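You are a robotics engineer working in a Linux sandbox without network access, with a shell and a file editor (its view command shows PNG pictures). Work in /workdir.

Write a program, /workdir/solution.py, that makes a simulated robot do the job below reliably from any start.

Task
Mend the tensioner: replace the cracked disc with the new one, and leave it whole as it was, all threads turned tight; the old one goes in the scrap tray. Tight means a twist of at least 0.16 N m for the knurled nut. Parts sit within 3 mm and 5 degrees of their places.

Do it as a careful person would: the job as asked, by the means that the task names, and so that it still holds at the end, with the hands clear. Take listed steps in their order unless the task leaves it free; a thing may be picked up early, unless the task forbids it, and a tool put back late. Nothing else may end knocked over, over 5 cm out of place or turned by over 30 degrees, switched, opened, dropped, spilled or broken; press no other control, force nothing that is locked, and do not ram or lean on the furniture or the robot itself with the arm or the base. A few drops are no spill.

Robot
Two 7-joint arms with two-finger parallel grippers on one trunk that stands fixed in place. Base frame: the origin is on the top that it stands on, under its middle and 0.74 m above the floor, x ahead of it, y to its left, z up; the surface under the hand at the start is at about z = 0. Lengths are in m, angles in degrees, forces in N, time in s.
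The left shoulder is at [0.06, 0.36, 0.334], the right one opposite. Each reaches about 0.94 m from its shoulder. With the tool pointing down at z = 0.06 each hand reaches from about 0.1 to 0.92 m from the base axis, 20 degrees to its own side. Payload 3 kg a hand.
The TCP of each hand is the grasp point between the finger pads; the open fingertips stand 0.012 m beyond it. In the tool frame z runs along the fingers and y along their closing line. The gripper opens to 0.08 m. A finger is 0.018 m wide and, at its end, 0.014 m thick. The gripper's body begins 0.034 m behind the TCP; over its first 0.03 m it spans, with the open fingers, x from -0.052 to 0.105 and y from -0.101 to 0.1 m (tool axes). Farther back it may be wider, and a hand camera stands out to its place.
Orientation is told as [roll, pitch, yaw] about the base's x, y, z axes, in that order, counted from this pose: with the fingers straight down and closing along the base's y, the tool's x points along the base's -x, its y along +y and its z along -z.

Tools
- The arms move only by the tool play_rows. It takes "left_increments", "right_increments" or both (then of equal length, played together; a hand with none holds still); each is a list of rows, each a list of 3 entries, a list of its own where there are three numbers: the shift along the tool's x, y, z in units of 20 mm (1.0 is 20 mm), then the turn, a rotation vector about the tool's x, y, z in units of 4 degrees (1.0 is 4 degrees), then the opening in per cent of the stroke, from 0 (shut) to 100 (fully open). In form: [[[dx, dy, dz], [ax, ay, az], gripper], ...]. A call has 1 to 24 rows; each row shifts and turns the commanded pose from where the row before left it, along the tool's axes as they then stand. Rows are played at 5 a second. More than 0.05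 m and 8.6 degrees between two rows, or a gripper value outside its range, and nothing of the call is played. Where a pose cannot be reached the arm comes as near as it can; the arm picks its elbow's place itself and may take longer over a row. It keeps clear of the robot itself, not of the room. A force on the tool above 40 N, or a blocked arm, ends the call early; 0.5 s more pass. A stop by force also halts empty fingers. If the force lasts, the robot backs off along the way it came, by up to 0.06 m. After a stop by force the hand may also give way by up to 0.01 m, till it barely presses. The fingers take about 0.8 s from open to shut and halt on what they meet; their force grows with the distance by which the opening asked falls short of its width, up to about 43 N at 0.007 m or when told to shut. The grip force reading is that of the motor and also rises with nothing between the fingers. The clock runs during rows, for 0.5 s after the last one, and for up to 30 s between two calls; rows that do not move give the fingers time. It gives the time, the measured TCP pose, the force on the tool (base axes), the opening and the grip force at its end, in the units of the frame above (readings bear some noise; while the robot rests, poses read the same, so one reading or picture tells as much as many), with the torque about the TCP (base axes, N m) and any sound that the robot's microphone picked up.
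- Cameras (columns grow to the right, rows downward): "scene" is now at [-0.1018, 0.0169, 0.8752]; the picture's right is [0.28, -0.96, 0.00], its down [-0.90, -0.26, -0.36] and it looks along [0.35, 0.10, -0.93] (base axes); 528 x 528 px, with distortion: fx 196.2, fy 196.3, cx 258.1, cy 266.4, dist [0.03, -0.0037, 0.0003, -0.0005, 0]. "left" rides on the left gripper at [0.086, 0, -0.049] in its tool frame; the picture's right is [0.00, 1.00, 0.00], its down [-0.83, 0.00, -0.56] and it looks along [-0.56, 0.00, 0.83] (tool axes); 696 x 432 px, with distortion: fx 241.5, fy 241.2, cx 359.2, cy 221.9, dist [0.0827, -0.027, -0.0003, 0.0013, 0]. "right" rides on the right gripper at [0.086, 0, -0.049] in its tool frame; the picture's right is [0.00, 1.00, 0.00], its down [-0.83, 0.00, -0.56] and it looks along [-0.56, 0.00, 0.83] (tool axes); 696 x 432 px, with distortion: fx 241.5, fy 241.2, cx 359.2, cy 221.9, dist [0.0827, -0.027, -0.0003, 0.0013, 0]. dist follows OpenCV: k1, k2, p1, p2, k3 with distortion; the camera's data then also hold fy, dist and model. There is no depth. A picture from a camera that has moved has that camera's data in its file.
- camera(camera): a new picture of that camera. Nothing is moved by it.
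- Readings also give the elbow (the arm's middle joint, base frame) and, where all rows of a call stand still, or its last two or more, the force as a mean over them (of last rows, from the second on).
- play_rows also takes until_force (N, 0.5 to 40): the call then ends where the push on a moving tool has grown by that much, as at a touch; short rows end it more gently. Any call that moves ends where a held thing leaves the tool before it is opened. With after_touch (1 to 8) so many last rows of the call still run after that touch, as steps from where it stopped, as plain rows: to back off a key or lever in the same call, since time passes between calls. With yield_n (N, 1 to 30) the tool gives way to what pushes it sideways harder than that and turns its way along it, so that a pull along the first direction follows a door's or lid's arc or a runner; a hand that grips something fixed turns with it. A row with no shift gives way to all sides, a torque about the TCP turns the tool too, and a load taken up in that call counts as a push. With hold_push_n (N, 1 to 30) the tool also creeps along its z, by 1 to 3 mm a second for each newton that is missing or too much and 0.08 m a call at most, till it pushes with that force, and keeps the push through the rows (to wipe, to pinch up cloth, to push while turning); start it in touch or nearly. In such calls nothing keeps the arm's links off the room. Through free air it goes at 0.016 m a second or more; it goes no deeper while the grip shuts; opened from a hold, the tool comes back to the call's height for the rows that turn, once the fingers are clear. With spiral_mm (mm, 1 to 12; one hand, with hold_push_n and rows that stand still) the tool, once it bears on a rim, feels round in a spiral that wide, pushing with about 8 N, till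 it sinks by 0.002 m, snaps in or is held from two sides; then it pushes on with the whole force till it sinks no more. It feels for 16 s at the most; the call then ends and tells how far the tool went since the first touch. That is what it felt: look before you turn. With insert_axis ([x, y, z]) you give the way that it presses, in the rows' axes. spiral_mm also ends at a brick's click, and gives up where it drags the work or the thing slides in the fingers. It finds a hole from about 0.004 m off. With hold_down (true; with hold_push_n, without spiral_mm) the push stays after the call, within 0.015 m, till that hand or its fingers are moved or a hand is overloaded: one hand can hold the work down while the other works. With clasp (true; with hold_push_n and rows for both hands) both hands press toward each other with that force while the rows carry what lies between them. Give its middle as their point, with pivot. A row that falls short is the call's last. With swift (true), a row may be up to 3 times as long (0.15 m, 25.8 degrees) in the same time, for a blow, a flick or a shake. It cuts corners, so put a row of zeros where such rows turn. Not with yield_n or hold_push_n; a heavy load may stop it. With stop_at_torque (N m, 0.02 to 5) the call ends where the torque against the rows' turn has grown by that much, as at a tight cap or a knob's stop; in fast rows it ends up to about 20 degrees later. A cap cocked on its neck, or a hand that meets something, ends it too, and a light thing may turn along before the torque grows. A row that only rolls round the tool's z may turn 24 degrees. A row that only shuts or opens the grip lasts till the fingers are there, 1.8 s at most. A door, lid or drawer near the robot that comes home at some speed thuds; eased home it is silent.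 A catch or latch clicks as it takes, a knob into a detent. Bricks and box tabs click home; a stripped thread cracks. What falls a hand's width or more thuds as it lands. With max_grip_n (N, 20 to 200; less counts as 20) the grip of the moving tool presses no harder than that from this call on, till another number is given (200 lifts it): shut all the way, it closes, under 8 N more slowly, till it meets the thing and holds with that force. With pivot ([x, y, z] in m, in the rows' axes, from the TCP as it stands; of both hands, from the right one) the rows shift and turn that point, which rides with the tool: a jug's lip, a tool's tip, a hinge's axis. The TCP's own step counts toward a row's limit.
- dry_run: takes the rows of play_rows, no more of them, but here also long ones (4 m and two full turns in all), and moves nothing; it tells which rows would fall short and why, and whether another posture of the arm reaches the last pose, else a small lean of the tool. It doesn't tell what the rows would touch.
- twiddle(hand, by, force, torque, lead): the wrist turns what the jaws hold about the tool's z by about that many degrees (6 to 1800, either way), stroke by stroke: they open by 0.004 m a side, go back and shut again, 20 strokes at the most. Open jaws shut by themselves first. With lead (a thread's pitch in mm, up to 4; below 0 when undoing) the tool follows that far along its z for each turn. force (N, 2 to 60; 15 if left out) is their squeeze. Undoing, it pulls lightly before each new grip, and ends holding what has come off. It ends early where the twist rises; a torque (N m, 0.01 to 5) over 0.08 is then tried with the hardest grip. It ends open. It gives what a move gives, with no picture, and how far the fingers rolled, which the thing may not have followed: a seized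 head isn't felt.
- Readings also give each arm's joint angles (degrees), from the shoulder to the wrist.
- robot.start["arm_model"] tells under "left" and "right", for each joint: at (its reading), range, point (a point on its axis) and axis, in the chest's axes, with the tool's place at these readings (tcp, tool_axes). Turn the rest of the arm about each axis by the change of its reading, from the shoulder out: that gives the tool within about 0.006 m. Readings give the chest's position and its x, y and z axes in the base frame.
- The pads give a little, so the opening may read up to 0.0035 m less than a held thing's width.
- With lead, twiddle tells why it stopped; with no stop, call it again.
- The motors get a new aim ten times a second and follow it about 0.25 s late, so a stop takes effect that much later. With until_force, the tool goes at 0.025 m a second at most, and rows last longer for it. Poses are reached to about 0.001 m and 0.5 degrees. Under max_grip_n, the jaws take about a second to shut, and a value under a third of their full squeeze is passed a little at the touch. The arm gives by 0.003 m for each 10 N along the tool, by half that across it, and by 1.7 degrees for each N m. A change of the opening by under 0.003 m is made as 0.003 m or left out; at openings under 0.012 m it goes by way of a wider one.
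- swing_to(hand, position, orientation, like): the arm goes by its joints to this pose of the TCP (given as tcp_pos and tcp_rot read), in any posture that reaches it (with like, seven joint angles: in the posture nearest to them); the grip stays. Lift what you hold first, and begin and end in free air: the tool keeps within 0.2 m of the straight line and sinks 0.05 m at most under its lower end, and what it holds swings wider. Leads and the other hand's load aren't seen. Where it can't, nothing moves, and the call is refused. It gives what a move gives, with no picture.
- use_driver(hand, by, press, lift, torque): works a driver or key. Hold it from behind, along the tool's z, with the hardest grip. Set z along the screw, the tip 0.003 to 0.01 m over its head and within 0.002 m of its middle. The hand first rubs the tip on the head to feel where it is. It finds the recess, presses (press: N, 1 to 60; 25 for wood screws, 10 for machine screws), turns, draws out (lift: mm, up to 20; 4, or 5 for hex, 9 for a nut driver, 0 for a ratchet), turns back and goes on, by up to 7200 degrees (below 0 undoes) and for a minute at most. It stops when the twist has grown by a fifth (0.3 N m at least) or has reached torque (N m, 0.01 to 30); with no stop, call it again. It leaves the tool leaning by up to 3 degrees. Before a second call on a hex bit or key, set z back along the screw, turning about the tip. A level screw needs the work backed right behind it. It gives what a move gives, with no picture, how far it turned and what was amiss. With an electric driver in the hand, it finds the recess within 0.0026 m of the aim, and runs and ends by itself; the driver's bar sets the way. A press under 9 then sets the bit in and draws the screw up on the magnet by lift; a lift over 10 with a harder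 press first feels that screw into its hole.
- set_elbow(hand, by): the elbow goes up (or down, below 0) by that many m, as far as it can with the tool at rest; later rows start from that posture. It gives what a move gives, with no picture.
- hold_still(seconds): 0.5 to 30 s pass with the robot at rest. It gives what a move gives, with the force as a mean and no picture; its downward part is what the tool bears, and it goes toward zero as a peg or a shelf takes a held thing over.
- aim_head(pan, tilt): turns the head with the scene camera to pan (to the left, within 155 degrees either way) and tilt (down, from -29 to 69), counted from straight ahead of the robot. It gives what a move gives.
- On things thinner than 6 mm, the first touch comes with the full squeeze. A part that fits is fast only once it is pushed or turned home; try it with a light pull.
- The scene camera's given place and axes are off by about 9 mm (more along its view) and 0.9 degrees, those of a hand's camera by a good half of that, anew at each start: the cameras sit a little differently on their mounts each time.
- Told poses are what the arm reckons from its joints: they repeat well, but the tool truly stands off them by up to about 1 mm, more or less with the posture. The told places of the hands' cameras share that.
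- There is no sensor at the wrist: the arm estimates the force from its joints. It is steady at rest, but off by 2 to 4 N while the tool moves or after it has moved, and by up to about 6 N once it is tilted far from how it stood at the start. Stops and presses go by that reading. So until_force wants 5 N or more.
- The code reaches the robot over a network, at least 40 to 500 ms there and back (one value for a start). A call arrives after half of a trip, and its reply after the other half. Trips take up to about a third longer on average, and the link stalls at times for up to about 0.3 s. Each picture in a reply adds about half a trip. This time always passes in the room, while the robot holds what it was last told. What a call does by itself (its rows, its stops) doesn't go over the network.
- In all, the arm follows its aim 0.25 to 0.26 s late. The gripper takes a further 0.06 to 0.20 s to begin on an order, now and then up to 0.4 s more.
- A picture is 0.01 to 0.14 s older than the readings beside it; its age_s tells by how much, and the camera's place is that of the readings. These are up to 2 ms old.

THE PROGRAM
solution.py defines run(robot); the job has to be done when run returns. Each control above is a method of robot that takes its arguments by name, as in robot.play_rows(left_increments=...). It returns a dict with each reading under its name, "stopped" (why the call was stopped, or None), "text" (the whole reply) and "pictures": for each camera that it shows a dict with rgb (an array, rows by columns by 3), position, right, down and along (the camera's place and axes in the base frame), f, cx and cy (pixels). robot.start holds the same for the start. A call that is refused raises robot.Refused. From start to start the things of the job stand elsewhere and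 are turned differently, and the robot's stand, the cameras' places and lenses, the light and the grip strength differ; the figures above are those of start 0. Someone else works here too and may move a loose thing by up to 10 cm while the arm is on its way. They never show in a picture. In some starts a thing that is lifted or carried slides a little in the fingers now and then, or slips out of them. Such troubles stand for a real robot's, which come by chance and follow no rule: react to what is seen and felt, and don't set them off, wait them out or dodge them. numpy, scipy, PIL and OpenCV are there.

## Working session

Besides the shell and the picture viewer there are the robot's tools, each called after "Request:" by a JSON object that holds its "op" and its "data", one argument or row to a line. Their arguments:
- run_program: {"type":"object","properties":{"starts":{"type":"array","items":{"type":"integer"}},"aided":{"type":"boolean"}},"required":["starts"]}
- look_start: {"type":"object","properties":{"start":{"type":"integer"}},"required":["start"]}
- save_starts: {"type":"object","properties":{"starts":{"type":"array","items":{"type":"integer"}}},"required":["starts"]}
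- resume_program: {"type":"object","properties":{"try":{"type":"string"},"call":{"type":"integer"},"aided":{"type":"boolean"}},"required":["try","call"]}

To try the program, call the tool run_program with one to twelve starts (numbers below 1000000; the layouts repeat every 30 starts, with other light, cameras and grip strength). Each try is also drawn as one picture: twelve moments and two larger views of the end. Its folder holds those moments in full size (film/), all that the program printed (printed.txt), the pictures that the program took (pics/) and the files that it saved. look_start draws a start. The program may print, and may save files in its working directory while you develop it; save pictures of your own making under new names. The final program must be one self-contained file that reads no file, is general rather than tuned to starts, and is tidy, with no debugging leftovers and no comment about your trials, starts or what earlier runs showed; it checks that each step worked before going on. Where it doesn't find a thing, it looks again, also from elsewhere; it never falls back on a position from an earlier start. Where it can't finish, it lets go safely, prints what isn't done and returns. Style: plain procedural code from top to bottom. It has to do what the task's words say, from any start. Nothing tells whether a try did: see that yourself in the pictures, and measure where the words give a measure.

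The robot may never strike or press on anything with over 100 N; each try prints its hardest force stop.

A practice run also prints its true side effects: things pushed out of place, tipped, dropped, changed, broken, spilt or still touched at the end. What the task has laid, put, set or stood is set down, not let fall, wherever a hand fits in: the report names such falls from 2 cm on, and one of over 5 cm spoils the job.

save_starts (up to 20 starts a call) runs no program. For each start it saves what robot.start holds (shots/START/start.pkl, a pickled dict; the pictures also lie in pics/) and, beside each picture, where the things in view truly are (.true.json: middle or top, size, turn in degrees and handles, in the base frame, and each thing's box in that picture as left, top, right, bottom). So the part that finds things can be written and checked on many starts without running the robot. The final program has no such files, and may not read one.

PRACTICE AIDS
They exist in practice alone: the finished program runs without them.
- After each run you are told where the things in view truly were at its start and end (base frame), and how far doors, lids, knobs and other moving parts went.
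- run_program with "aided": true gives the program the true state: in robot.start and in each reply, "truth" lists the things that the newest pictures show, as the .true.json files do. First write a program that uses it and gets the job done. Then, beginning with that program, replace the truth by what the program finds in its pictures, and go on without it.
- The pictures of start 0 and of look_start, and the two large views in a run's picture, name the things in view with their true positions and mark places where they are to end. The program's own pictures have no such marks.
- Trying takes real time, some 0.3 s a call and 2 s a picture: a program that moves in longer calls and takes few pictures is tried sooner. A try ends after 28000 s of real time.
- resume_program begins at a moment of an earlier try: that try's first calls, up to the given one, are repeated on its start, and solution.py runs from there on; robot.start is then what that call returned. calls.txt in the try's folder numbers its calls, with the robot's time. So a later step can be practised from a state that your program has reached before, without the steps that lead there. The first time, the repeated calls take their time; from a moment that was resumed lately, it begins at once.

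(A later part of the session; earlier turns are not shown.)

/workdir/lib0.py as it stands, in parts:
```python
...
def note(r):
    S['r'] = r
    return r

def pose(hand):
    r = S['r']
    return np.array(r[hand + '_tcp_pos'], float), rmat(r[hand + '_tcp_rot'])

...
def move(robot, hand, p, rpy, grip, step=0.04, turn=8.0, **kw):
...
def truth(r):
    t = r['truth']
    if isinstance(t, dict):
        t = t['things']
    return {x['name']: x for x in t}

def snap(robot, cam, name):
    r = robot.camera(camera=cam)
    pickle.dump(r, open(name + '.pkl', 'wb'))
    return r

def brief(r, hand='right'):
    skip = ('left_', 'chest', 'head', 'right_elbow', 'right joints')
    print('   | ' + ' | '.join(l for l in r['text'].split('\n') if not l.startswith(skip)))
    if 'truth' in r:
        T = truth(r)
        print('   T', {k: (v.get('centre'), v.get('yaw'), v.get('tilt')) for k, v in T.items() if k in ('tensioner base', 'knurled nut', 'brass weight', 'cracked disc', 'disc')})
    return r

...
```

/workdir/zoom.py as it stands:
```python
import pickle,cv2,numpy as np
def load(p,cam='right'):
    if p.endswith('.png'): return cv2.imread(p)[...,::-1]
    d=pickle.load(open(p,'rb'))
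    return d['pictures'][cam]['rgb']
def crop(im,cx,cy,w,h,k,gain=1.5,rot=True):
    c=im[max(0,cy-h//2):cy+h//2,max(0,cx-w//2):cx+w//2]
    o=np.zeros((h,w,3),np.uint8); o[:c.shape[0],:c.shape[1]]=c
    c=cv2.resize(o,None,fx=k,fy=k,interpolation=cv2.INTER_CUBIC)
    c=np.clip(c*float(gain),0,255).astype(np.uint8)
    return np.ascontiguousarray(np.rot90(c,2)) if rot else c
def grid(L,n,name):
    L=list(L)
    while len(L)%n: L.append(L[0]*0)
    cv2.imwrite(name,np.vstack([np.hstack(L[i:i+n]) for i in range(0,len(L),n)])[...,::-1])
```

View /workdir/tmp/a.png

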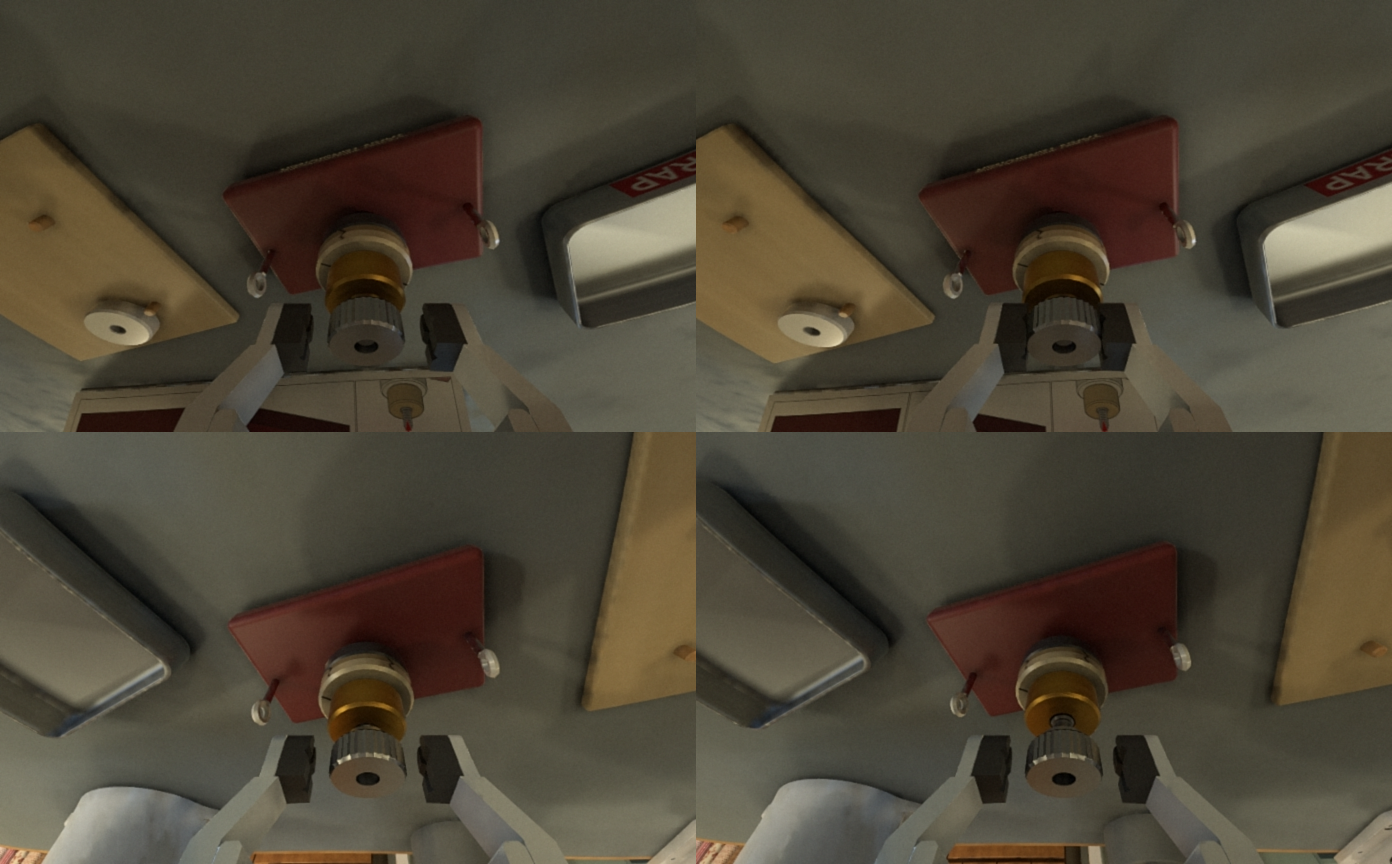

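```bash
cd /workdir; cat runs/006_start0/calls.txt | tail -3; cat lib0.py > solution.py; cat >> solution.py <<'EOF'

def run(robot):
    r = note(robot.start)
    import time
    for i in range(8):
        t0 = time.time()
        r = note(robot.twiddle(hand='right', by=-360, force=30, lead=-1.25))
        brief(r)
        print(time.time() - t0)
        if r['right_grasp_force'] > 5: break
    brief(snap(robot, 'right', 'b0'))
    p, R = pose('right')
    r = note(robot.play_rows(right_increments=[[[0,0,-0.25],[0,0,0],0]]*4))
    brief(r)
    brief(snap(robot, 'right', 'b1'))
EOF
```

```text
12 135.1 s camera
13 198.7 s twiddle
14 198.9 s camera
```

Request:
{"op": "resume_program", "data": {
  "try": "runs/006_start0",
  "call": 13,
  "aided": true
}}

```text
start 0: the program ran to its end; ended at 223 s after 4 calls; force stops 0; side effects: tensioner nut is still touched; picture: runs/007_start0/film.png
truly, at the start (base frame, m): tensioner base middle [0.3, 0.111, 0.043], turned -74.0 degrees; seat plate middle [0.3, 0.111, 0.039], turned -74.0 degrees; disc middle [0.394, -0.078, 0.014], turned -79.0 degrees; brass weight middle [0.3, 0.111, 0.064], turned -74.0 degrees; knurled nut middle [0.3, 0.111, 0.081], turned -74.0 degrees; cracked disc middle [0.3, 0.111, 0.05], turned -74.0 degrees; scrap tin top [0.312, 0.303, 0.004], turned -61.0 degrees; tensioner leaflet middle [0.605, 0.013, 0.133], turned -84.0 degrees; scrap tray middle [0.312, 0.303, 0.013], turned -61.0 degrees; tensioner parts board middle [0.353, -0.104, 0.008], turned -71.0 degrees
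truly, at the end (base frame, m): tensioner base middle [0.3, 0.11, 0.043], turned -74.0 degrees; seat plate middle [0.3, 0.111, 0.039], turned -74.0 degrees; disc middle [0.394, -0.078, 0.014], turned -79.0 degrees; brass weight middle [0.3, 0.111, 0.064], turned -74.0 degrees; knurled nut middle [0.3, 0.11, 0.114], turned -145.0 degrees; cracked disc middle [0.3, 0.111, 0.05], turned -74.0 degrees; scrap tin top [0.312, 0.303, 0.004], turned -61.0 degrees; scrap tray middle [0.312, 0.303, 0.013], turned -61.0 degrees; tensioner parts board middle [0.353, -0.104, 0.008], turned -71.0 degrees; tensioner leaflet middle [0.605, 0.013, 0.133], turned -84.0 degrees
   | clock: 221.4 | right_tcp_pos: [0.3007, 0.1103, 0.0997] | right_tcp_rot: [-0.6, 0.8, -70.1] | right_force: [-1.5, -0.4, 0.5] | right_torque: [0.1, -0.29, -0.23] | right_width: 0.0268 | right_grasp_force: 26.1 | right_joint angles: [-1.1, 42.2, 62.2, 127.6, -55.4, 44.9, -190.8] | fingers rolled: -290.0 | strokes: 3 | stopped: it has come off its thread and is still held
   T {'tensioner base': ([0.3, 0.11, 0.043], -74.0, 0), 'disc': ([0.394, -0.078, 0.014], -79.0, 0), 'brass weight': ([0.3, 0.111, 0.064], -74.0, 0), 'knurled nut': ([0.3, 0.11, 0.094], -145.0, 2), 'cracked disc': ([0.3, 0.111, 0.05], -74.0, 0)}
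77.19958114624023
   | taken
   T {'tensioner base': ([0.3, 0.11, 0.043], -74.0, 0), 'disc': ([0.394, -0.078, 0.014], -79.0, 0), 'brass weight': ([0.3, 0.111, 0.064], -74.0, 0), 'knurled nut': ([0.3, 0.11, 0.094], -145.0, 2), 'cracked disc': ([0.3, 0.111, 0.05], -74.0, 0)}
   | clock: 223.0 | right_tcp_pos: [0.3004, 0.1102, 0.1196] | right_tcp_rot: [-0.6, 0.8, -70.1] | right_force: [-0.2, -1.5, 0.0] | right_torque: [0.25, -0.19, -0.05] | right_width: 0.0268 | right_grasp_force: 21.6 | right_joint angles: [-3.5, 40.5, 65.3, 128.1, -52.8, 46.3, -192.2]
   T {'tensioner base': ([0.3, 0.11, 0.043], -74.0, 0), 'disc': ([0.394, -0.078, 0.014], -79.0, 0), 'brass weight': ([0.3, 0.111, 0.064], -74.0, 0), 'knurled nut': ([0.3, 0.11, 0.114], -145.0, 2), 'cracked disc': ([0.3, 0.111, 0.05], -74.0, 0)}
   | taken
   T {'tensioner base': ([0.3, 0.11, 0.043], -74.0, 0), 'disc': ([0.394, -0.078, 0.014], -79.0, 0), 'brass weight': ([0.3, 0.111, 0.064], -74.0, 0), 'knurled nut': ([0.3, 0.11, 0.114], -145.0, 2), 'cracked disc': ([0.3, 0.111, 0.05], -74.0, 0)}
```

```bash
cd /workdir; cat runs/007*/printed.txt
```

```text
   | clock: 221.4 | right_tcp_pos: [0.3007, 0.1103, 0.0997] | right_tcp_rot: [-0.6, 0.8, -70.1] | right_force: [-1.5, -0.4, 0.5] | right_torque: [0.1, -0.29, -0.23] | right_width: 0.0268 | right_grasp_force: 26.1 | right_joint angles: [-1.1, 42.2, 62.2, 127.6, -55.4, 44.9, -190.8] | fingers rolled: -290.0 | strokes: 3 | stopped: it has come off its thread and is still held
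   T {'tensioner base': ([0.3, 0.11, 0.043], -74.0, 0), 'disc': ([0.394, -0.078, 0.014], -79.0, 0), 'brass weight': ([0.3, 0.111, 0.064], -74.0, 0), 'knurled nut': ([0.3, 0.11, 0.094], -145.0, 2), 'cracked disc': ([0.3, 0.111, 0.05], -74.0, 0)}
77.19958114624023
   | taken
   T {'tensioner base': ([0.3, 0.11, 0.043], -74.0, 0), 'disc': ([0.394, -0.078, 0.014], -79.0, 0), 'brass weight': ([0.3, 0.111, 0.064], -74.0, 0), 'knurled nut': ([0.3, 0.11, 0.094], -145.0, 2), 'cracked disc': ([0.3, 0.111, 0.05], -74.0, 0)}
   | clock: 223.0 | right_tcp_pos: [0.3004, 0.1102, 0.1196] | right_tcp_rot: [-0.6, 0.8, -70.1] | right_force: [-0.2, -1.5, 0.0] | right_torque: [0.25, -0.19, -0.05] | right_width: 0.0268 | right_grasp_force: 21.6 | right_joint angles: [-3.5, 40.5, 65.3, 128.1, -52.8, 46.3, -192.2]
   T {'tensioner base': ([0.3, 0.11, 0.043], -74.0, 0), 'disc': ([0.394, -0.078, 0.014], -79.0, 0), 'brass weight': ([0.3, 0.111, 0.064], -74.0, 0), 'knurled nut': ([0.3, 0.11, 0.114], -145.0, 2), 'cracked disc': ([0.3, 0.111, 0.05], -74.0, 0)}
   | taken
   T {'tensioner base': ([0.3, 0.11, 0.043], -74.0, 0), 'disc': ([0.394, -0.078, 0.014], -79.0, 0), 'brass weight': ([0.3, 0.111, 0.064], -74.0, 0), 'knurled nut': ([0.3, 0.11, 0.114], -145.0, 2), 'cracked disc': ([0.3, 0.111, 0.05], -74.0, 0)}
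```

```bash
cd /workdir; cat lib0.py > solution.py; cat >> solution.py <<'EOF'
import time
def run(robot):
    r = note(robot.start)
    T = truth(r)
    b = np.array(T['tensioner base']['centre']); d = np.array(T['disc']['centre'])
    hand = 'left' if b[1] > 0.03 else 'right'
    p, R = pose(hand)
    t0 = time.time()
    r = move(robot, hand, [p[0], p[1], 0.34], [0, 0, 0], 100)
    move(robot, hand, [0.3, p[1], 0.34], [0, 0, 0], 100)
    move(robot, hand, [0.3, b[1], 0.2], [0, 0, 0], 100)
    move(robot, hand, [b[0], b[1], 0.14], [0, 0, 0], 55)
    print('real', time.time() - t0)
    def play(rows, **kw):
        t0 = time.time()
        r = note(robot.play_rows(**{hand + '_increments': rows}, **kw))
        print(r['clock'], r[hand+'_tcp_pos'], r[hand+'_tcp_rot'], r[hand+'_joint angles'], r[hand+'_force'], r[hand+'_torque'], r[hand+'_width'], r['stopped'], [l for l in r['text'].split('\n') if 'short' in l or 'allow' in l], round(time.time() - t0, 1))
    for i in range(6):
        play([[[0.01, 0, 0], [0, 0, 0], 55]])
    for sg in (1, -1):
        print(robot.dry_run(**{hand + '_increments': [[[0, 0, 0], [0, 0, sg * 3], 55]] * 20})['text'])
    snap(robot, hand, 'a0')
    play([[[0, 0, 0], [0, 0, 5], 55]] * 3)
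    snap(robot, hand, 'a1')
    play([[[0, 0, 0], [0, 0, -6], 55]] * 5)
    snap(robot, hand, 'a2')
    play([[[0, 0, 0], [0, 0, -6], 55]] * 5)
    snap(robot, hand, 'a3')
    play([[[0, 0, 0], [0, 0, 6], 55]] * 10)
    play([[[0, 0, 0], [0, 0, -6], 55]] * 10)
    play([[[0, 0, 0.004], [0, 0, 6], 55]] * 10, swift=True)
    play([[[0, 0, 0], [0, 0, 0], 35]])
    play([[[0, 0, 0], [0, 0, 0], 48]])
    snap(robot, 'scene', 'a7')
EOF
```

```text
(no output)
```

Request:
{"op": "run_program", "data": {
  "starts": [5,9,10],
  "aided": true
}}

```text
start 5: the program ran to its end; ended at 26 s after 25 calls; force stops 0; side effects: none; picture: runs/008_start5/film.png
truly, at the start (base frame, m): tensioner base middle [0.114, 0.105, 0.043], turned -88.0 degrees; disc middle [0.199, -0.142, 0.014], turned 85.0 degrees; brass weight middle [0.114, 0.105, 0.064], turned -88.0 degrees; knurled nut middle [0.114, 0.105, 0.081], turned -88.0 degrees; cracked disc middle [0.114, 0.105, 0.05], turned -88.0 degrees; scrap tin top [0.25, 0.262, 0.004], turned -97.0 degrees; tensioner leaflet middle [0.528, 0.149, 0.133], turned -90.0 degrees; scrap tray middle [0.25, 0.262, 0.013], turned -97.0 degrees
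truly, at the end (base frame, m): tensioner base middle [0.114, 0.105, 0.043], turned -88.0 degrees; seat plate middle [0.114, 0.105, 0.039], turned -88.0 degrees; disc middle [0.199, -0.142, 0.014], turned 85.0 degrees; brass weight middle [0.114, 0.105, 0.064], turned -88.0 degrees; knurled nut middle [0.114, 0.105, 0.081], turned -88.0 degrees; cracked disc middle [0.114, 0.105, 0.05], turned -88.0 degrees; scrap tin top [0.25, 0.262, 0.004], turned -97.0 degrees; scrap tray middle [0.25, 0.262, 0.013], turned -97.0 degrees; tensioner leaflet middle [0.528, 0.149, 0.133], turned -90.0 degrees; tensioner parts board middle [0.222, -0.141, 0.008], turned -104.0 degrees
, 85.2, 173.7, 85.2, 86.8, 28.2] [1.1, -0.7, -0.1] [0.18, -0.08, 0.06] 0.0439 None ["left joints allow a turn about the tool's z of: [230.0, -90.0]"] 1.0
11.4 [0.1137, 0.1043, 0.141] [-0.4, 0.1, 0.0] [21.9, -87.0, 85.4, 173.7, 85.4, 87.5, 28.2] [0.2, -0.9, 0.4] [0.18, -0.14, 0.13] 0.0439 None ["left joints allow a turn about the tool's z of: [230.0, -90.0]"] 1.0
every row is in reach
left hand would fall short: row 8, 9, 10, 11, 12, 13, 14, 15, 16, 17, 18, 19, 20 (row 8: joint 2, 4, 7 at its end (1 is at the shoulder); short by 0.001 m and 5.0 degrees; another posture of the arm reaches the last pose)
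12.9 [0.1135, 0.1048, 0.1408] [-0.7, -0.4, -60.6] [22.1, -85.9, 85.0, 174.0, 85.4, 86.4, -32.5] [-1.0, -0.3, 0.5] [0.19, -0.36, -0.03] 0.0439 None ["left joints allow a turn about the tool's z of: [170.0, -150.0]"] 1.8
14.7 [0.1135, 0.104, 0.1413] [-0.2, 0.4, 60.2] [22.0, -86.4, 85.1, 173.7, 85.1, 86.8, 88.5] [-1.0, 0.2, -1.4] [0.22, -0.37, 0.07] 0.0439 None ["left joints allow a turn about the tool's z of: [290.0, -30.0]"] 1.9
16.2 [0.1153, 0.1046, 0.1415] [0.3, 0.4, 91.7] [20.6, -98.6, 88.3, 173.5, 89.8, 98.9, 118.9] [-0.6, -0.3, -0.7] [0.06, -0.26, -0.05] 0.0439 None ['left hand out of reach, approached as far as the arm can: row 2 (row 2: joint 2, 4, 7 at its end (1 is at the shoulder); short by 0.002 m and 16.0 degrees)', "left joints allow a turn about the tool's z of: [320.0, 0.0]"] 1.8
18.9 [0.1157, 0.1047, 0.1411] [-0.1, -0.5, -148.9] [21.7, -79.9, 83.1, 173.6, 82.4, 81.0, -120.9] [-3.2, 0.4, 0.2] [-0.04, -0.54, 0.06] 0.0439 None ["left joints allow a turn about the tool's z of: [90.0, -240.0]"] 2.1
21.6 [0.1152, 0.1045, 0.1412] [0.5, 0.3, 91.8] [20.7, -92.0, 86.5, 173.5, 87.3, 92.7, 119.0] [-0.7, -0.5, -0.6] [0.07, -0.31, -0.06] 0.0439 None ["left joints allow a turn about the tool's z of: [330.0, 0.0]"] 2.2
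24.2 [0.1154, 0.1047, 0.1401] [0.1, -0.6, -148.9] [21.9, -80.0, 83.5, 173.8, 83.0, 80.9, -120.8] [-2.2, 0.3, 1.2] [-0.05, -0.55, 0.17] 0.0439 None ["left joints allow a turn about the tool's z of: [90.0, -240.0]"] 2.0
25.2 [0.1154, 0.1046, 0.1401] [0.1, -0.6, -148.6] [21.9, -79.9, 83.4, 173.8, 83.0, 80.9, -120.6] [-1.6, 1.7, 0.2] [-0.24, -0.44, 0.09] 0.0279 None ["left joints allow a turn about the tool's z of: [90.0, -240.0]"] 1.3
26.2 [0.1154, 0.1046, 0.1401] [0.1, -0.6, -148.6] [21.9, -79.9, 83.5, 173.8, 83.0, 80.9, -120.6] [-1.6, 1.5, 0.4] [-0.21, -0.42, 0.09] 0.038 None ["left joints allow a turn about the tool's z of: [90.0, -240.0]"] 0.8

start 9: the program ran to its end; ended at 26 s after 25 calls; force stops 0; side effects: none; picture: runs/008_start9/film.png
truly, at the start (base frame, m): tensioner base middle [0.132, -0.062, 0.043], turned -80.0 degrees; disc middle [0.258, -0.182, 0.014], turned -57.0 degrees; brass weight middle [0.132, -0.062, 0.064], turned -80.0 degrees; knurled nut middle [0.132, -0.062, 0.081], turned -80.0 degrees; cracked disc middle [0.132, -0.062, 0.05], turned -80.0 degrees; scrap tin top [0.237, 0.143, 0.004], turned -98.0 degrees; tensioner leaflet middle [0.481, 0.028, 0.133], turned -81.0 degrees; tensioner parts board middle [0.227, -0.255, 0.008], turned -87.0 degrees
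truly, at the end (base frame, m): tensioner base middle [0.132, -0.062, 0.043], turned -80.0 degrees; seat plate middle [0.132, -0.062, 0.039], turned -80.0 degrees; disc middle [0.258, -0.182, 0.014], turned -57.0 degrees; brass weight middle [0.132, -0.062, 0.064], turned -80.0 degrees; knurled nut middle [0.132, -0.062, 0.081], turned -80.0 degrees; cracked disc middle [0.132, -0.062, 0.05], turned -80.0 degrees; scrap tin top [0.237, 0.143, 0.004], turned -98.0 degrees; tensioner parts board middle [0.227, -0.255, 0.008], turned -87.0 degrees; scrap tray middle [0.237, 0.143, 0.013], turned -98.0 degrees; tensioner leaflet middle [0.481, 0.028, 0.133], turned -81.0 degrees
 0.7] [0.22, 0.04, 0.06] 0.044 None ["right joints allow a turn about the tool's z of: [90.0, -320.0]"] 0.8
10.5 [0.1313, -0.0622, 0.1399] [0.4, -0.1, 0.0] [34.0, -25.8, 54.7, 170.7, 42.4, 31.7, 48.1] [-0.9, -1.5, 0.7] [0.23, 0.04, 0.07] 0.044 None ["right joints allow a turn about the tool's z of: [90.0, -320.0]"] 1.0
11.3 [0.1313, -0.0622, 0.1399] [0.4, -0.1, 0.1] [34.0, -25.8, 54.7, 170.7, 42.4, 31.7, 48.1] [-0.9, -1.5, 0.7] [0.22, 0.03, 0.07] 0.044 None ["right joints allow a turn about the tool's z of: [90.0, -320.0]"] 1.2
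right hand would fall short: row 8, 9, 10, 11, 12, 13, 14, 15, 16, 17, 18, 19, 20 (row 8: joint 7 at its end (1 is at the shoulder); short by 0.0 m and 3.0 degrees; another posture of the arm reaches the last pose)
every row is in reach
12.6 [0.1313, -0.0617, 0.1395] [0.3, 0.2, -60.7] [24.9, -32.3, 66.3, 169.2, 53.3, 37.5, 101.6] [-0.3, -1.3, 2.6] [0.13, 0.13, -0.02] 0.044 None ["right joints allow a turn about the tool's z of: [30.0, -360.0]"] 1.0
14.3 [0.1312, -0.0618, 0.1399] [0.2, -0.3, 60.4] [44.1, -21.7, 41.8, 171.7, 31.6, 28.2, -5.0] [0.9, -0.5, 0.9] [0.16, 0.14, -0.02] 0.044 None ["right joints allow a turn about the tool's z of: [150.0, -260.0]"] 1.7
15.9 [0.1308, -0.0615, 0.1397] [-0.3, 0.0, -179.6] [62.1, -18.5, 18.8, 172.8, 14.1, 25.2, -113.1] [-0.6, -1.7, 2.2] [0.07, 0.04, 0.05] 0.044 None ["right joints allow a turn about the tool's z of: [270.0, -140.0]"] 1.7
18.6 [0.1311, -0.0619, 0.1399] [-0.1, 0.3, -60.4] [25.3, -31.9, 65.4, 169.2, 52.6, 37.6, 101.5] [2.1, -1.4, -0.8] [0.12, 0.28, 0.05] 0.044 None ["right joints allow a turn about the tool's z of: [30.0, -360.0]"] 2.4
21.1 [0.131, -0.0615, 0.1395] [-0.4, -0.2, -179.7] [63.8, -18.3, 16.5, 172.8, 12.9, 25.0, -112.5] [-0.3, -0.7, 0.7] [0.03, 0.09, -0.07] 0.044 None ["right joints allow a turn about the tool's z of: [270.0, -140.0]"] 1.9
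23.6 [0.131, -0.062, 0.1386] [0.3, 0.1, -60.4] [25.3, -31.6, 65.8, 169.3, 52.4, 36.8, 101.8] [0.0, -1.2, 1.4] [0.15, 0.08, -0.08] 0.044 None ["right joints allow a turn about the tool's z of: [30.0, -360.0]"] 2.0
24.6 [0.131, -0.062, 0.1386] [0.3, 0.1, -60.3] [25.3, -31.5, 65.7, 169.4, 52.4, 36.7, 101.8] [-0.3, -1.3, 1.3] [0.15, 0.01, -0.12] 0.0281 None ["right joints allow a turn about the tool's z of: [30.0, -360.0]"] 1.1
25.6 [0.131, -0.062, 0.1386] [0.3, 0.1, -60.3] [25.3, -31.5, 65.7, 169.4, 52.4, 36.7, 101.8] [-0.4, -1.3, 1.3] [0.16, 0.01, -0.12] 0.0381 None ["right joints allow a turn about the tool's z of: [30.0, -360.0]"] 1.2

start 10: the program ran to its end; ended at 27 s after 25 calls; force stops 0; side effects: none; picture: runs/008_start10/film.png
truly, at the start (base frame, m): tensioner base middle [0.422, -0.027, 0.043], turned -97.0 degrees; disc middle [0.341, -0.182, 0.014], turned 85.0 degrees; brass weight middle [0.422, -0.027, 0.064], turned -97.0 degrees; knurled nut middle [0.422, -0.027, 0.081], turned -97.0 degrees; cracked disc middle [0.422, -0.027, 0.05], turned -97.0 degrees; scrap tin top [0.332, 0.148, 0.004], turned -83.0 degrees; tensioner leaflet middle [0.619, -0.005, 0.133], turned -88.0 degrees; tensioner parts board middle [0.313, -0.255, 0.008], turned -95.0 degrees; scrap tray middle [0.332, 0.148, 0.013], turned -83.0 degrees
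truly, at the end (base frame, m): tensioner base middle [0.422, -0.027, 0.043], turned -97.0 degrees; seat plate middle [0.422, -0.027, 0.039], turned -97.0 degrees; disc middle [0.341, -0.182, 0.014], turned 85.0 degrees; brass weight middle [0.422, -0.027, 0.064], turned -97.0 degrees; knurled nut middle [0.422, -0.027, 0.081], turned -97.0 degrees; cracked disc middle [0.422, -0.027, 0.05], turned -97.0 degrees; scrap tin top [0.332, 0.148, 0.004], turned -83.0 degrees; tensioner leaflet middle [0.619, -0.005, 0.133], turned -88.0 degrees; scrap tray middle [0.332, 0.148, 0.013], turned -83.0 degrees; tensioner parts board middle [0.313, -0.255, 0.008], turned -95.0 degrees
51.1] [2.3, -0.1, -0.7] [-0.06, 0.3, 0.2] 0.044 None ["right joints allow a turn about the tool's z of: [70.0, -290.0]"] 0.6
10.9 [0.4215, -0.0276, 0.1394] [0.2, 0.0, -0.2] [8.5, 11.4, 33.0, 139.2, -11.7, 31.6, 51.1] [2.3, -0.2, -0.7] [-0.05, 0.3, 0.19] 0.044 None ["right joints allow a turn about the tool's z of: [70.0, -290.0]"] 0.6
11.7 [0.4215, -0.0276, 0.1395] [0.2, 0.0, -0.2] [8.5, 11.4, 33.0, 139.2, -11.7, 31.6, 51.1] [2.3, -0.1, -0.7] [-0.06, 0.3, 0.2] 0.044 None ["right joints allow a turn about the tool's z of: [70.0, -290.0]"] 0.9
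right hand would fall short: row 11, 12, 13, 14, 15, 16, 17, 18, 19, 20 (row 11: the arm would meet the robot's body; short by 0.0 m and 12.0 degrees; another posture of the arm reaches the last pose)
every row is in reach
13.3 [0.4213, -0.0276, 0.1398] [-0.1, 0.3, -60.3] [17.1, 10.5, 24.7, 139.2, -7.7, 31.5, 108.3] [1.0, 1.5, -1.3] [-0.13, -0.04, 0.15] 0.044 None ["right joints allow a turn about the tool's z of: [10.0, -350.0]"] 0.9
15.4 [0.4211, -0.0266, 0.1398] [0.2, 0.0, 60.2] [-0.1, 12.9, 41.3, 138.8, -15.6, 32.5, -6.5] [-0.8, 0.6, 0.9] [-0.09, -0.06, 0.03] 0.044 None ["right joints allow a turn about the tool's z of: [130.0, -230.0]"] 2.2
17.2 [0.4206, -0.0271, 0.14] [0.1, 0.0, -179.8] [-21.1, 20.9, 61.4, 137.8, -32.0, 36.3, -114.9] [0.3, -0.4, -0.2] [-0.09, -0.03, 0.14] 0.044 None ["right joints allow a turn about the tool's z of: [250.0, -110.0]"] 2.0
19.9 [0.4212, -0.0278, 0.1399] [0.1, 0.2, -60.5] [19.3, 10.2, 22.6, 139.3, -7.3, 31.3, 108.3] [1.0, 1.5, -0.2] [-0.12, -0.01, 0.16] 0.044 None ["right joints allow a turn about the tool's z of: [10.0, -350.0]"] 2.2
22.5 [0.4217, -0.0278, 0.1401] [0.0, -0.3, -179.8] [-20.6, 20.7, 60.7, 137.6, -30.9, 36.3, -115.9] [0.2, -0.3, -0.6] [-0.14, 0.11, 0.12] 0.044 None ["right joints allow a turn about the tool's z of: [250.0, -110.0]"] 1.7
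25.1 [0.4212, -0.0276, 0.1389] [0.1, 0.3, -60.4] [19.9, 10.3, 22.0, 139.4, -6.9, 31.1, 107.9] [-0.1, 0.7, 0.1] [-0.02, -0.06, 0.18] 0.044 None ["right joints allow a turn about the tool's z of: [10.0, -350.0]"] 2.5
26.2 [0.4213, -0.0277, 0.1389] [0.1, 0.3, -60.1] [19.8, 10.3, 22.1, 139.4, -6.9, 31.1, 107.6] [-0.7, 0.2, 0.2] [0.04, -0.12, 0.14] 0.028 None ["right joints allow a turn about the tool's z of: [10.0, -350.0]"] 0.9
27.2 [0.4213, -0.0277, 0.1388] [0.1, 0.3, -60.1] [19.8, 10.3, 22.1, 139.4, -6.9, 31.1, 107.6] [-0.7, 0.4, 0.1] [0.02, -0.11, 0.14] 0.038 None ["right joints allow a turn about the tool's z of: [10.0, -350.0]"] 0.9
```

```bash
cd /workdir; ls runs; for d in runs/008* runs/009* runs/010*; do echo $d; cat $d/printed.txt | cut -c1-420; done
```

```text
002_start1
004_start0
005_start0
006_start0
007_start0
008_start10
008_start5
008_start9
runs/008_start10
move right [ 0.5968 -0.3008  0.34  ] [0, 0, 0] -> [0.597, -0.3006, 0.3407] [0.0, 0.0, -0.1] F [1.2, -0.9, 1.0] w 0.08 None t 0.8
move right [ 0.3    -0.3008  0.34  ] [0, 0, 0] -> [0.3, -0.3021, 0.3379] [0.0, -0.3, -0.1] F [0.7, 0.9, -1.4] w 0.08 None t 3.0
move right [ 0.3   -0.027  0.2  ] [0, 0, 0] -> [0.2977, -0.026, 0.2019] [-0.2, 0.2, 0.3] F [0.8, 0.0, -0.3] w 0.08 None t 5.4
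move right [ 0.422 -0.027  0.14 ] [0, 0, 0] -> [0.4229, -0.0278, 0.1394] [0.1, 0.1, -0.2] F [2.0, 0.4, -0.6] w 0.044 None t 6.8
real 6.253297805786133
7.6 [0.4227, -0.0275, 0.1392] [0.2, 0.0, -0.2] [8.5, 11.5, 32.9, 139.0, -11.7, 31.7, 51.1] [1.1, 0.3, -0.5] [-0.21, 0.09, 0.27] 0.044 None ["right joints allow a turn about the tool's z of: [70.0, -290.0]"] 1.0
8.4 [0.4227, -0.0276, 0.1392] [0.2, 0.0, -0.2] [8.5, 11.5, 32.9, 139.0, -11.7, 31.7, 51.1] [1.2, 0.3, -0.4] [-0.21, 0.1, 0.29] 0.044 None ["right joints allow a turn about the tool's z of: [70.0, -290.0]"] 0.8
9.2 [0.4214, -0.0276, 0.1394] [0.2, 0.0, -0.2] [8.5, 11.4, 33.0, 139.2, -11.7, 31.6, 51.1] [2.3, -0.2, -0.7] [-0.05, 0.31, 0.19] 0.044 None ["right joints allow a turn about the tool's z of: [70.0, -290.0]"] 0.9
10.1 [0.4215, -0.0276, 0.1395] [0.2, 0.0, -0.2] [8.5, 11.4, 33.0, 139.2, -11.7, 31.6, 51.1] [2.3, -0.1, -0.7] [-0.06, 0.3, 0.2] 0.044 None ["right joints allow a turn about the tool's z of: [70.0, -290.0]"] 0.6
10.9 [0.4215, -0.0276, 0.1394] [0.2, 0.0, -0.2] [8.5, 11.4, 33.0, 139.2, -11.7, 31.6, 51.1] [2.3, -0.2, -0.7] [-0.05, 0.3, 0.19] 0.044 None ["right joints allow a turn about the tool's z of: [70.0, -290.0]"] 0.6
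11.7 [0.4215, -0.0276, 0.1395] [0.2, 0.0, -0.2] [8.5, 11.4, 33.0, 139.2, -11.7, 31.6, 51.1] [2.3, -0.1, -0.7] [-0.06, 0.3, 0.2] 0.044 None ["right joints allow a turn about the tool's z of: [70.0, -290.0]"] 0.9
right hand would fall short: row 11, 12, 13, 14, 15, 16, 17, 18, 19, 20 (row 11: the arm would meet the robot's body; short by 0.0 m and 12.0 degrees; another posture of the arm reaches the last pose)
every row is in reach
13.3 [0.4213, -0.0276, 0.1398] [-0.1, 0.3, -60.3] [17.1, 10.5, 24.7, 139.2, -7.7, 31.5, 108.3] [1.0, 1.5, -1.3] [-0.13, -0.04, 0.15] 0.044 None ["right joints allow a turn about the tool's z of: [10.0, -350.0]"] 0.9
15.4 [0.4211, -0.0266, 0.1398] [0.2, 0.0, 60.2] [-0.1, 12.9, 41.3, 138.8, -15.6, 32.5, -6.5] [-0.8, 0.6, 0.9] [-0.09, -0.06, 0.03] 0.044 None ["right joints allow a turn about the tool's z of: [130.0, -230.0]"] 2.2
17.2 [0.4206, -0.0271, 0.14] [0.1, 0.0, -179.8] [-21.1, 20.9, 61.4, 137.8, -32.0, 36.3, -114.9] [0.3, -0.4, -0.2] [-0.09, -0.03, 0.14] 0.044 None ["right joints allow a turn about the tool's z of: [250.0, -110.0]"] 2.0
19.9 [0.4212, -0.0278, 0.1399] [0.1, 0.2, -60.5] [19.3, 10.2, 22.6, 139.3, -7.3, 31.3, 108.3] [1.0, 1.5, -0.2] [-0.12, -0.01, 0.16] 0.044 None ["right joints allow a turn about the tool's z of: [10.0, -350.0]"] 2.2
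22.5 [0.4217, -0.0278, 0.1401] [0.0, -0.3, -179.8] [-20.6, 20.7, 60.7, 137.6, -30.9, 36.3, -115.9] [0.2, -0.3, -0.6] [-0.14, 0.11, 0.12] 0.044 None ["right joints allow a turn about the tool's z of: [250.0, -110.0]"] 1.7
25.1 [0.4212, -0.0276, 0.1389] [0.1, 0.3, -60.4] [19.9, 10.3, 22.0, 139.4, -6.9, 31.1, 107.9] [-0.1, 0.7, 0.1] [-0.02, -0.06, 0.18] 0.044 None ["right joints allow a turn about the tool's z of: [10.0, -350.0]"] 2.5
26.2 [0.4213, -0.0277, 0.1389] [0.1, 0.3, -60.1] [19.8, 10.3, 22.1, 139.4, -6.9, 31.1, 107.6] [-0.7, 0.2, 0.2] [0.04, -0.12, 0.14] 0.028 None ["right joints allow a turn about the tool's z of: [10.0, -350.0]"] 0.9
27.2 [0.4213, -0.0277, 0.1388] [0.1, 0.3, -60.1] [19.8, 10.3, 22.1, 139.4, -6.9, 31.1, 107.6] [-0.7, 0.4, 0.1] [0.02, -0.11, 0.14] 0.038 None ["right joints allow a turn about the tool's z of: [10.0, -350.0]"] 0.9
runs/008_start5
move left [0.4454 0.4784 0.34  ] [0, 0, 0] -> [0.4449, 0.4783, 0.3404] [0.0, 0.0, 0.0] F [-0.9, -0.3, -1.1] w 0.08 None t 0.8
move left [0.3    0.4784 0.34  ] [0, 0, 0] -> [0.2999, 0.4778, 0.3397] [0.0, -0.2, 0.0] F [-0.4, -0.3, 0.5] w 0.08 None t 2.2
move left [0.3   0.105 0.2  ] [0, 0, 0] -> [0.2992, 0.1054, 0.1994] [0.4, 0.1, 0.1] F [-1.3, 1.9, 0.9] w 0.08 None t 4.8
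move left [0.114 0.105 0.14 ] [0, 0, 0] -> [0.1147, 0.1049, 0.1409] [-0.4, -0.2, 0.0] F [0.0, 0.3, 1.2] w 0.0439 None t 6.6
real 6.049983263015747
7.4 [0.1149, 0.1047, 0.1411] [-0.4, 0.0, 0.0] [21.8, -85.7, 85.0, 173.7, 84.9, 86.1, 28.1] [-0.7, -0.9, -1.5] [0.08, -0.28, 0.01] 0.0439 None ["left joints allow a turn about the tool's z of: [230.0, -90.0]"] 1.2
8.2 [0.1147, 0.1049, 0.1409] [-0.4, 0.1, 0.0] [21.7, -86.4, 85.2, 173.7, 85.2, 86.8, 28.0] [-1.2, -0.4, -0.9] [0.08, -0.26, 0.01] 0.0439 None ["left joints allow a turn about the tool's z of: [230.0, -90.0]"] 0.6
9.0 [0.1147, 0.1049, 0.141] [-0.4, 0.1, 0.0] [21.7, -86.4, 85.2, 173.7, 85.2, 86.8, 28.0] [-0.9, -0.5, -0.7] [0.11, -0.25, 0.01] 0.0439 None ["left joints allow a turn about the tool's z of: [230.0, -90.0]"] 0.6
9.8 [0.1137, 0.1043, 0.1409] [-0.4, 0.1, 0.0] [21.9, -86.3, 85.2, 173.7, 85.2, 86.8, 28.2] [1.1, -0.8, -0.2] [0.19, -0.07, 0.07] 0.0439 None ["left joints allow a turn about the tool's z of: [230.0, -90.0]"] 0.6
10.6 [0.1137, 0.1043, 0.1409] [-0.4, 0.1, 0.0] [21.9, -86.3, 85.2, 173.7, 85.2, 86.8, 28.2] [1.1, -0.7, -0.1] [0.18, -0.08, 0.06] 0.0439 None ["left joints allow a turn about the tool's z of: [230.0, -90.0]"] 1.0
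11.4 [0.1137, 0.1043, 0.141] [-0.4, 0.1, 0.0] [21.9, -87.0, 85.4, 173.7, 85.4, 87.5, 28.2] [0.2, -0.9, 0.4] [0.18, -0.14, 0.13] 0.0439 None ["left joints allow a turn about the tool's z of: [230.0, -90.0]"] 1.0
every row is in reach
left hand would fall short: row 8, 9, 10, 11, 12, 13, 14, 15, 16, 17, 18, 19, 20 (row 8: joint 2, 4, 7 at its end (1 is at the shoulder); short by 0.001 m and 5.0 degrees; another posture of the arm reaches the last pose)
12.9 [0.1135, 0.1048, 0.1408] [-0.7, -0.4, -60.6] [22.1, -85.9, 85.0, 174.0, 85.4, 86.4, -32.5] [-1.0, -0.3, 0.5] [0.19, -0.36, -0.03] 0.0439 None ["left joints allow a turn about the tool's z of: [170.0, -150.0]"] 1.8
14.7 [0.1135, 0.104, 0.1413] [-0.2, 0.4, 60.2] [22.0, -86.4, 85.1, 173.7, 85.1, 86.8, 88.5] [-1.0, 0.2, -1.4] [0.22, -0.37, 0.07] 0.0439 None ["left joints allow a turn about the tool's z of: [290.0, -30.0]"] 1.9
16.2 [0.1153, 0.1046, 0.1415] [0.3, 0.4, 91.7] [20.6, -98.6, 88.3, 173.5, 89.8, 98.9, 118.9] [-0.6, -0.3, -0.7] [0.06, -0.26, -0.05] 0.0439 None ['left hand out of reach, approached as far as the arm can: row 2 (row 2: joint 2, 4, 7 at its end (1 is at the shoulder); short by 0.002 m and 16.0 degrees)', "left joints allow a turn about the tool's z of: [320.0, 0.0]"] 1.8
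18.9 [0.1157, 0.1047, 0.1411] [-0.1, -0.5, -148.9] [21.7, -79.9, 83.1, 173.6, 82.4, 81.0, -120.9] [-3.2, 0.4, 0.2] [-0.04, -0.54, 0.06] 0.0439 None ["left joints allow a turn about the tool's z of: [90.0, -240.0]"] 2.1
21.6 [0.1152, 0.1045, 0.1412] [0.5, 0.3, 91.8] [20.7, -92.0, 86.5, 173.5, 87.3, 92.7, 119.0] [-0.7, -0.5, -0.6] [0.07, -0.31, -0.06] 0.0439 None ["left joints allow a turn about the tool's z of: [330.0, 0.0]"] 2.2
24.2 [0.1154, 0.1047, 0.1401] [0.1, -0.6, -148.9] [21.9, -80.0, 83.5, 173.8, 83.0, 80.9, -120.8] [-2.2, 0.3, 1.2] [-0.05, -0.55, 0.17] 0.0439 None ["left joints allow a turn about the tool's z of: [90.0, -240.0]"] 2.0
25.2 [0.1154, 0.1046, 0.1401] [0.1, -0.6, -148.6] [21.9, -79.9, 83.4, 173.8, 83.0, 80.9, -120.6] [-1.6, 1.7, 0.2] [-0.24, -0.44, 0.09] 0.0279 None ["left joints allow a turn about the tool's z of: [90.0, -240.0]"] 1.3
26.2 [0.1154, 0.1046, 0.1401] [0.1, -0.6, -148.6] [21.9, -79.9, 83.5, 173.8, 83.0, 80.9, -120.6] [-1.6, 1.5, 0.4] [-0.21, -0.42, 0.09] 0.038 None ["left joints allow a turn about the tool's z of: [90.0, -240.0]"] 0.8
runs/008_start9
move right [ 0.5116 -0.3767  0.34  ] [0, 0, 0] -> [0.5113, -0.3769, 0.3402] [0.0, -0.1, 0.1] F [1.5, -1.7, 1.3] w 0.0799 None t 1.0
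move right [ 0.3    -0.3767  0.34  ] [0, 0, 0] -> [0.2998, -0.3761, 0.3399] [-0.1, -0.3, 0.1] F [0.4, -0.9, 0.9] w 0.0799 None t 2.7
move right [ 0.3   -0.062  0.2  ] [0, 0, 0] -> [0.3006, -0.0613, 0.2011] [-0.3, 0.3, -0.2] F [-0.6, -3.1, 1.5] w 0.0799 None t 5.1
move right [ 0.132 -0.062  0.14 ] [0, 0, 0] -> [0.1322, -0.0623, 0.1399] [0.4, 0.0, -0.3] F [0.1, -1.5, 1.8] w 0.044 None t 6.8
real 5.8114914894104
7.5 [0.1321, -0.0622, 0.1397] [0.4, -0.1, 0.0] [33.8, -25.7, 54.7, 170.6, 42.3, 31.7, 47.9] [-0.5, -0.8, 1.5] [0.06, 0.08, -0.03] 0.044 None ["right joints allow a turn about the tool's z of: [90.0, -320.0]"] 0.7
8.3 [0.1321, -0.0621, 0.1397] [0.4, -0.1, 0.1] [33.8, -25.7, 54.7, 170.6, 42.3, 31.7, 47.9] [-0.5, -0.9, 1.5] [0.07, 0.07, -0.02] 0.044 None ["right joints allow a turn about the tool's z of: [90.0, -320.0]"] 0.7
9.0 [0.1321, -0.0621, 0.1397] [0.4, -0.1, 0.1] [33.8, -25.7, 54.7, 170.6, 42.3, 31.7, 47.9] [-0.5, -0.8, 1.5] [0.05, 0.07, -0.03] 0.044 None ["right joints allow a turn about the tool's z of: [90.0, -320.0]"] 0.9
9.8 [0.1313, -0.0622, 0.1399] [0.4, -0.1, 0.1] [34.0, -25.8, 54.7, 170.7, 42.4, 31.7, 48.1] [-0.9, -1.5, 0.7] [0.22, 0.04, 0.06] 0.044 None ["right joints allow a turn about the tool's z of: [90.0, -320.0]"] 0.8
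10.5 [0.1313, -0.0622, 0.1399] [0.4, -0.1, 0.0] [34.0, -25.8, 54.7, 170.7, 42.4, 31.7, 48.1] [-0.9, -1.5, 0.7] [0.23, 0.04, 0.07] 0.044 None ["right joints allow a turn about the tool's z of: [90.0, -320.0]"] 1.0
11.3 [0.1313, -0.0622, 0.1399] [0.4, -0.1, 0.1] [34.0, -25.8, 54.7, 170.7, 42.4, 31.7, 48.1] [-0.9, -1.5, 0.7] [0.22, 0.03, 0.07] 0.044 None ["right joints allow a turn about the tool's z of: [90.0, -320.0]"] 1.2
right hand would fall short: row 8, 9, 10, 11, 12, 13, 14, 15, 16, 17, 18, 19, 20 (row 8: joint 7 at its end (1 is at the shoulder); short by 0.0 m and 3.0 degrees; another posture of the arm reaches the last pose)
every row is in reach
12.6 [0.1313, -0.0617, 0.1395] [0.3, 0.2, -60.7] [24.9, -32.3, 66.3, 169.2, 53.3, 37.5, 101.6] [-0.3, -1.3, 2.6] [0.13, 0.13, -0.02] 0.044 None ["right joints allow a turn about the tool's z of: [30.0, -360.0]"] 1.0
14.3 [0.1312, -0.0618, 0.1399] [0.2, -0.3, 60.4] [44.1, -21.7, 41.8, 171.7, 31.6, 28.2, -5.0] [0.9, -0.5, 0.9] [0.16, 0.14, -0.02] 0.044 None ["right joints allow a turn about the tool's z of: [150.0, -260.0]"] 1.7
15.9 [0.1308, -0.0615, 0.1397] [-0.3, 0.0, -179.6] [62.1, -18.5, 18.8, 172.8, 14.1, 25.2, -113.1] [-0.6, -1.7, 2.2] [0.07, 0.04, 0.05] 0.044 None ["right joints allow a turn about the tool's z of: [270.0, -140.0]"] 1.7
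18.6 [0.1311, -0.0619, 0.1399] [-0.1, 0.3, -60.4] [25.3, -31.9, 65.4, 169.2, 52.6, 37.6, 101.5] [2.1, -1.4, -0.8] [0.12, 0.28, 0.05] 0.044 None ["right joints allow a turn about the tool's z of: [30.0, -360.0]"] 2.4
21.1 [0.131, -0.0615, 0.1395] [-0.4, -0.2, -179.7] [63.8, -18.3, 16.5, 172.8, 12.9, 25.0, -112.5] [-0.3, -0.7, 0.7] [0.03, 0.09, -0.07] 0.044 None ["right joints allow a turn about the tool's z of: [270.0, -140.0]"] 1.9
23.6 [0.131, -0.062, 0.1386] [0.3, 0.1, -60.4] [25.3, -31.6, 65.8, 169.3, 52.4, 36.8, 101.8] [0.0, -1.2, 1.4] [0.15, 0.08, -0.08] 0.044 None ["right joints allow a turn about the tool's z of: [30.0, -360.0]"] 2.0
24.6 [0.131, -0.062, 0.1386] [0.3, 0.1, -60.3] [25.3, -31.5, 65.7, 169.4, 52.4, 36.7, 101.8] [-0.3, -1.3, 1.3] [0.15, 0.01, -0.12] 0.0281 None ["right joints allow a turn about the tool's z of: [30.0, -360.0]"] 1.1
25.6 [0.131, -0.062, 0.1386] [0.3, 0.1, -60.3] [25.3, -31.5, 65.7, 169.4, 52.4, 36.7, 101.8] [-0.4, -1.3, 1.3] [0.16, 0.01, -0.12] 0.0381 None ["right joints allow a turn about the tool's z of: [30.0, -360.0]"] 1.2
runs/009*
runs/010*cat: 'runs/009*/printed.txt': No such file or directory
cat: 'runs/010*/printed.txt': No such file or directory
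```

```bash
cd /workdir; python3 -c "
from zoom import *
L=[load('runs/008_start5/'+n+'.pkl','left') for n in ['a0','a3']]+[load('runs/008_start9/'+n+'.pkl') for n in ['a0','a3']]+[load('runs/008_start10/'+n+'.pkl') for n in ['a0','a3']]
grid(L,2,'tmp/a.png')
"
```

```text
(no output)
```

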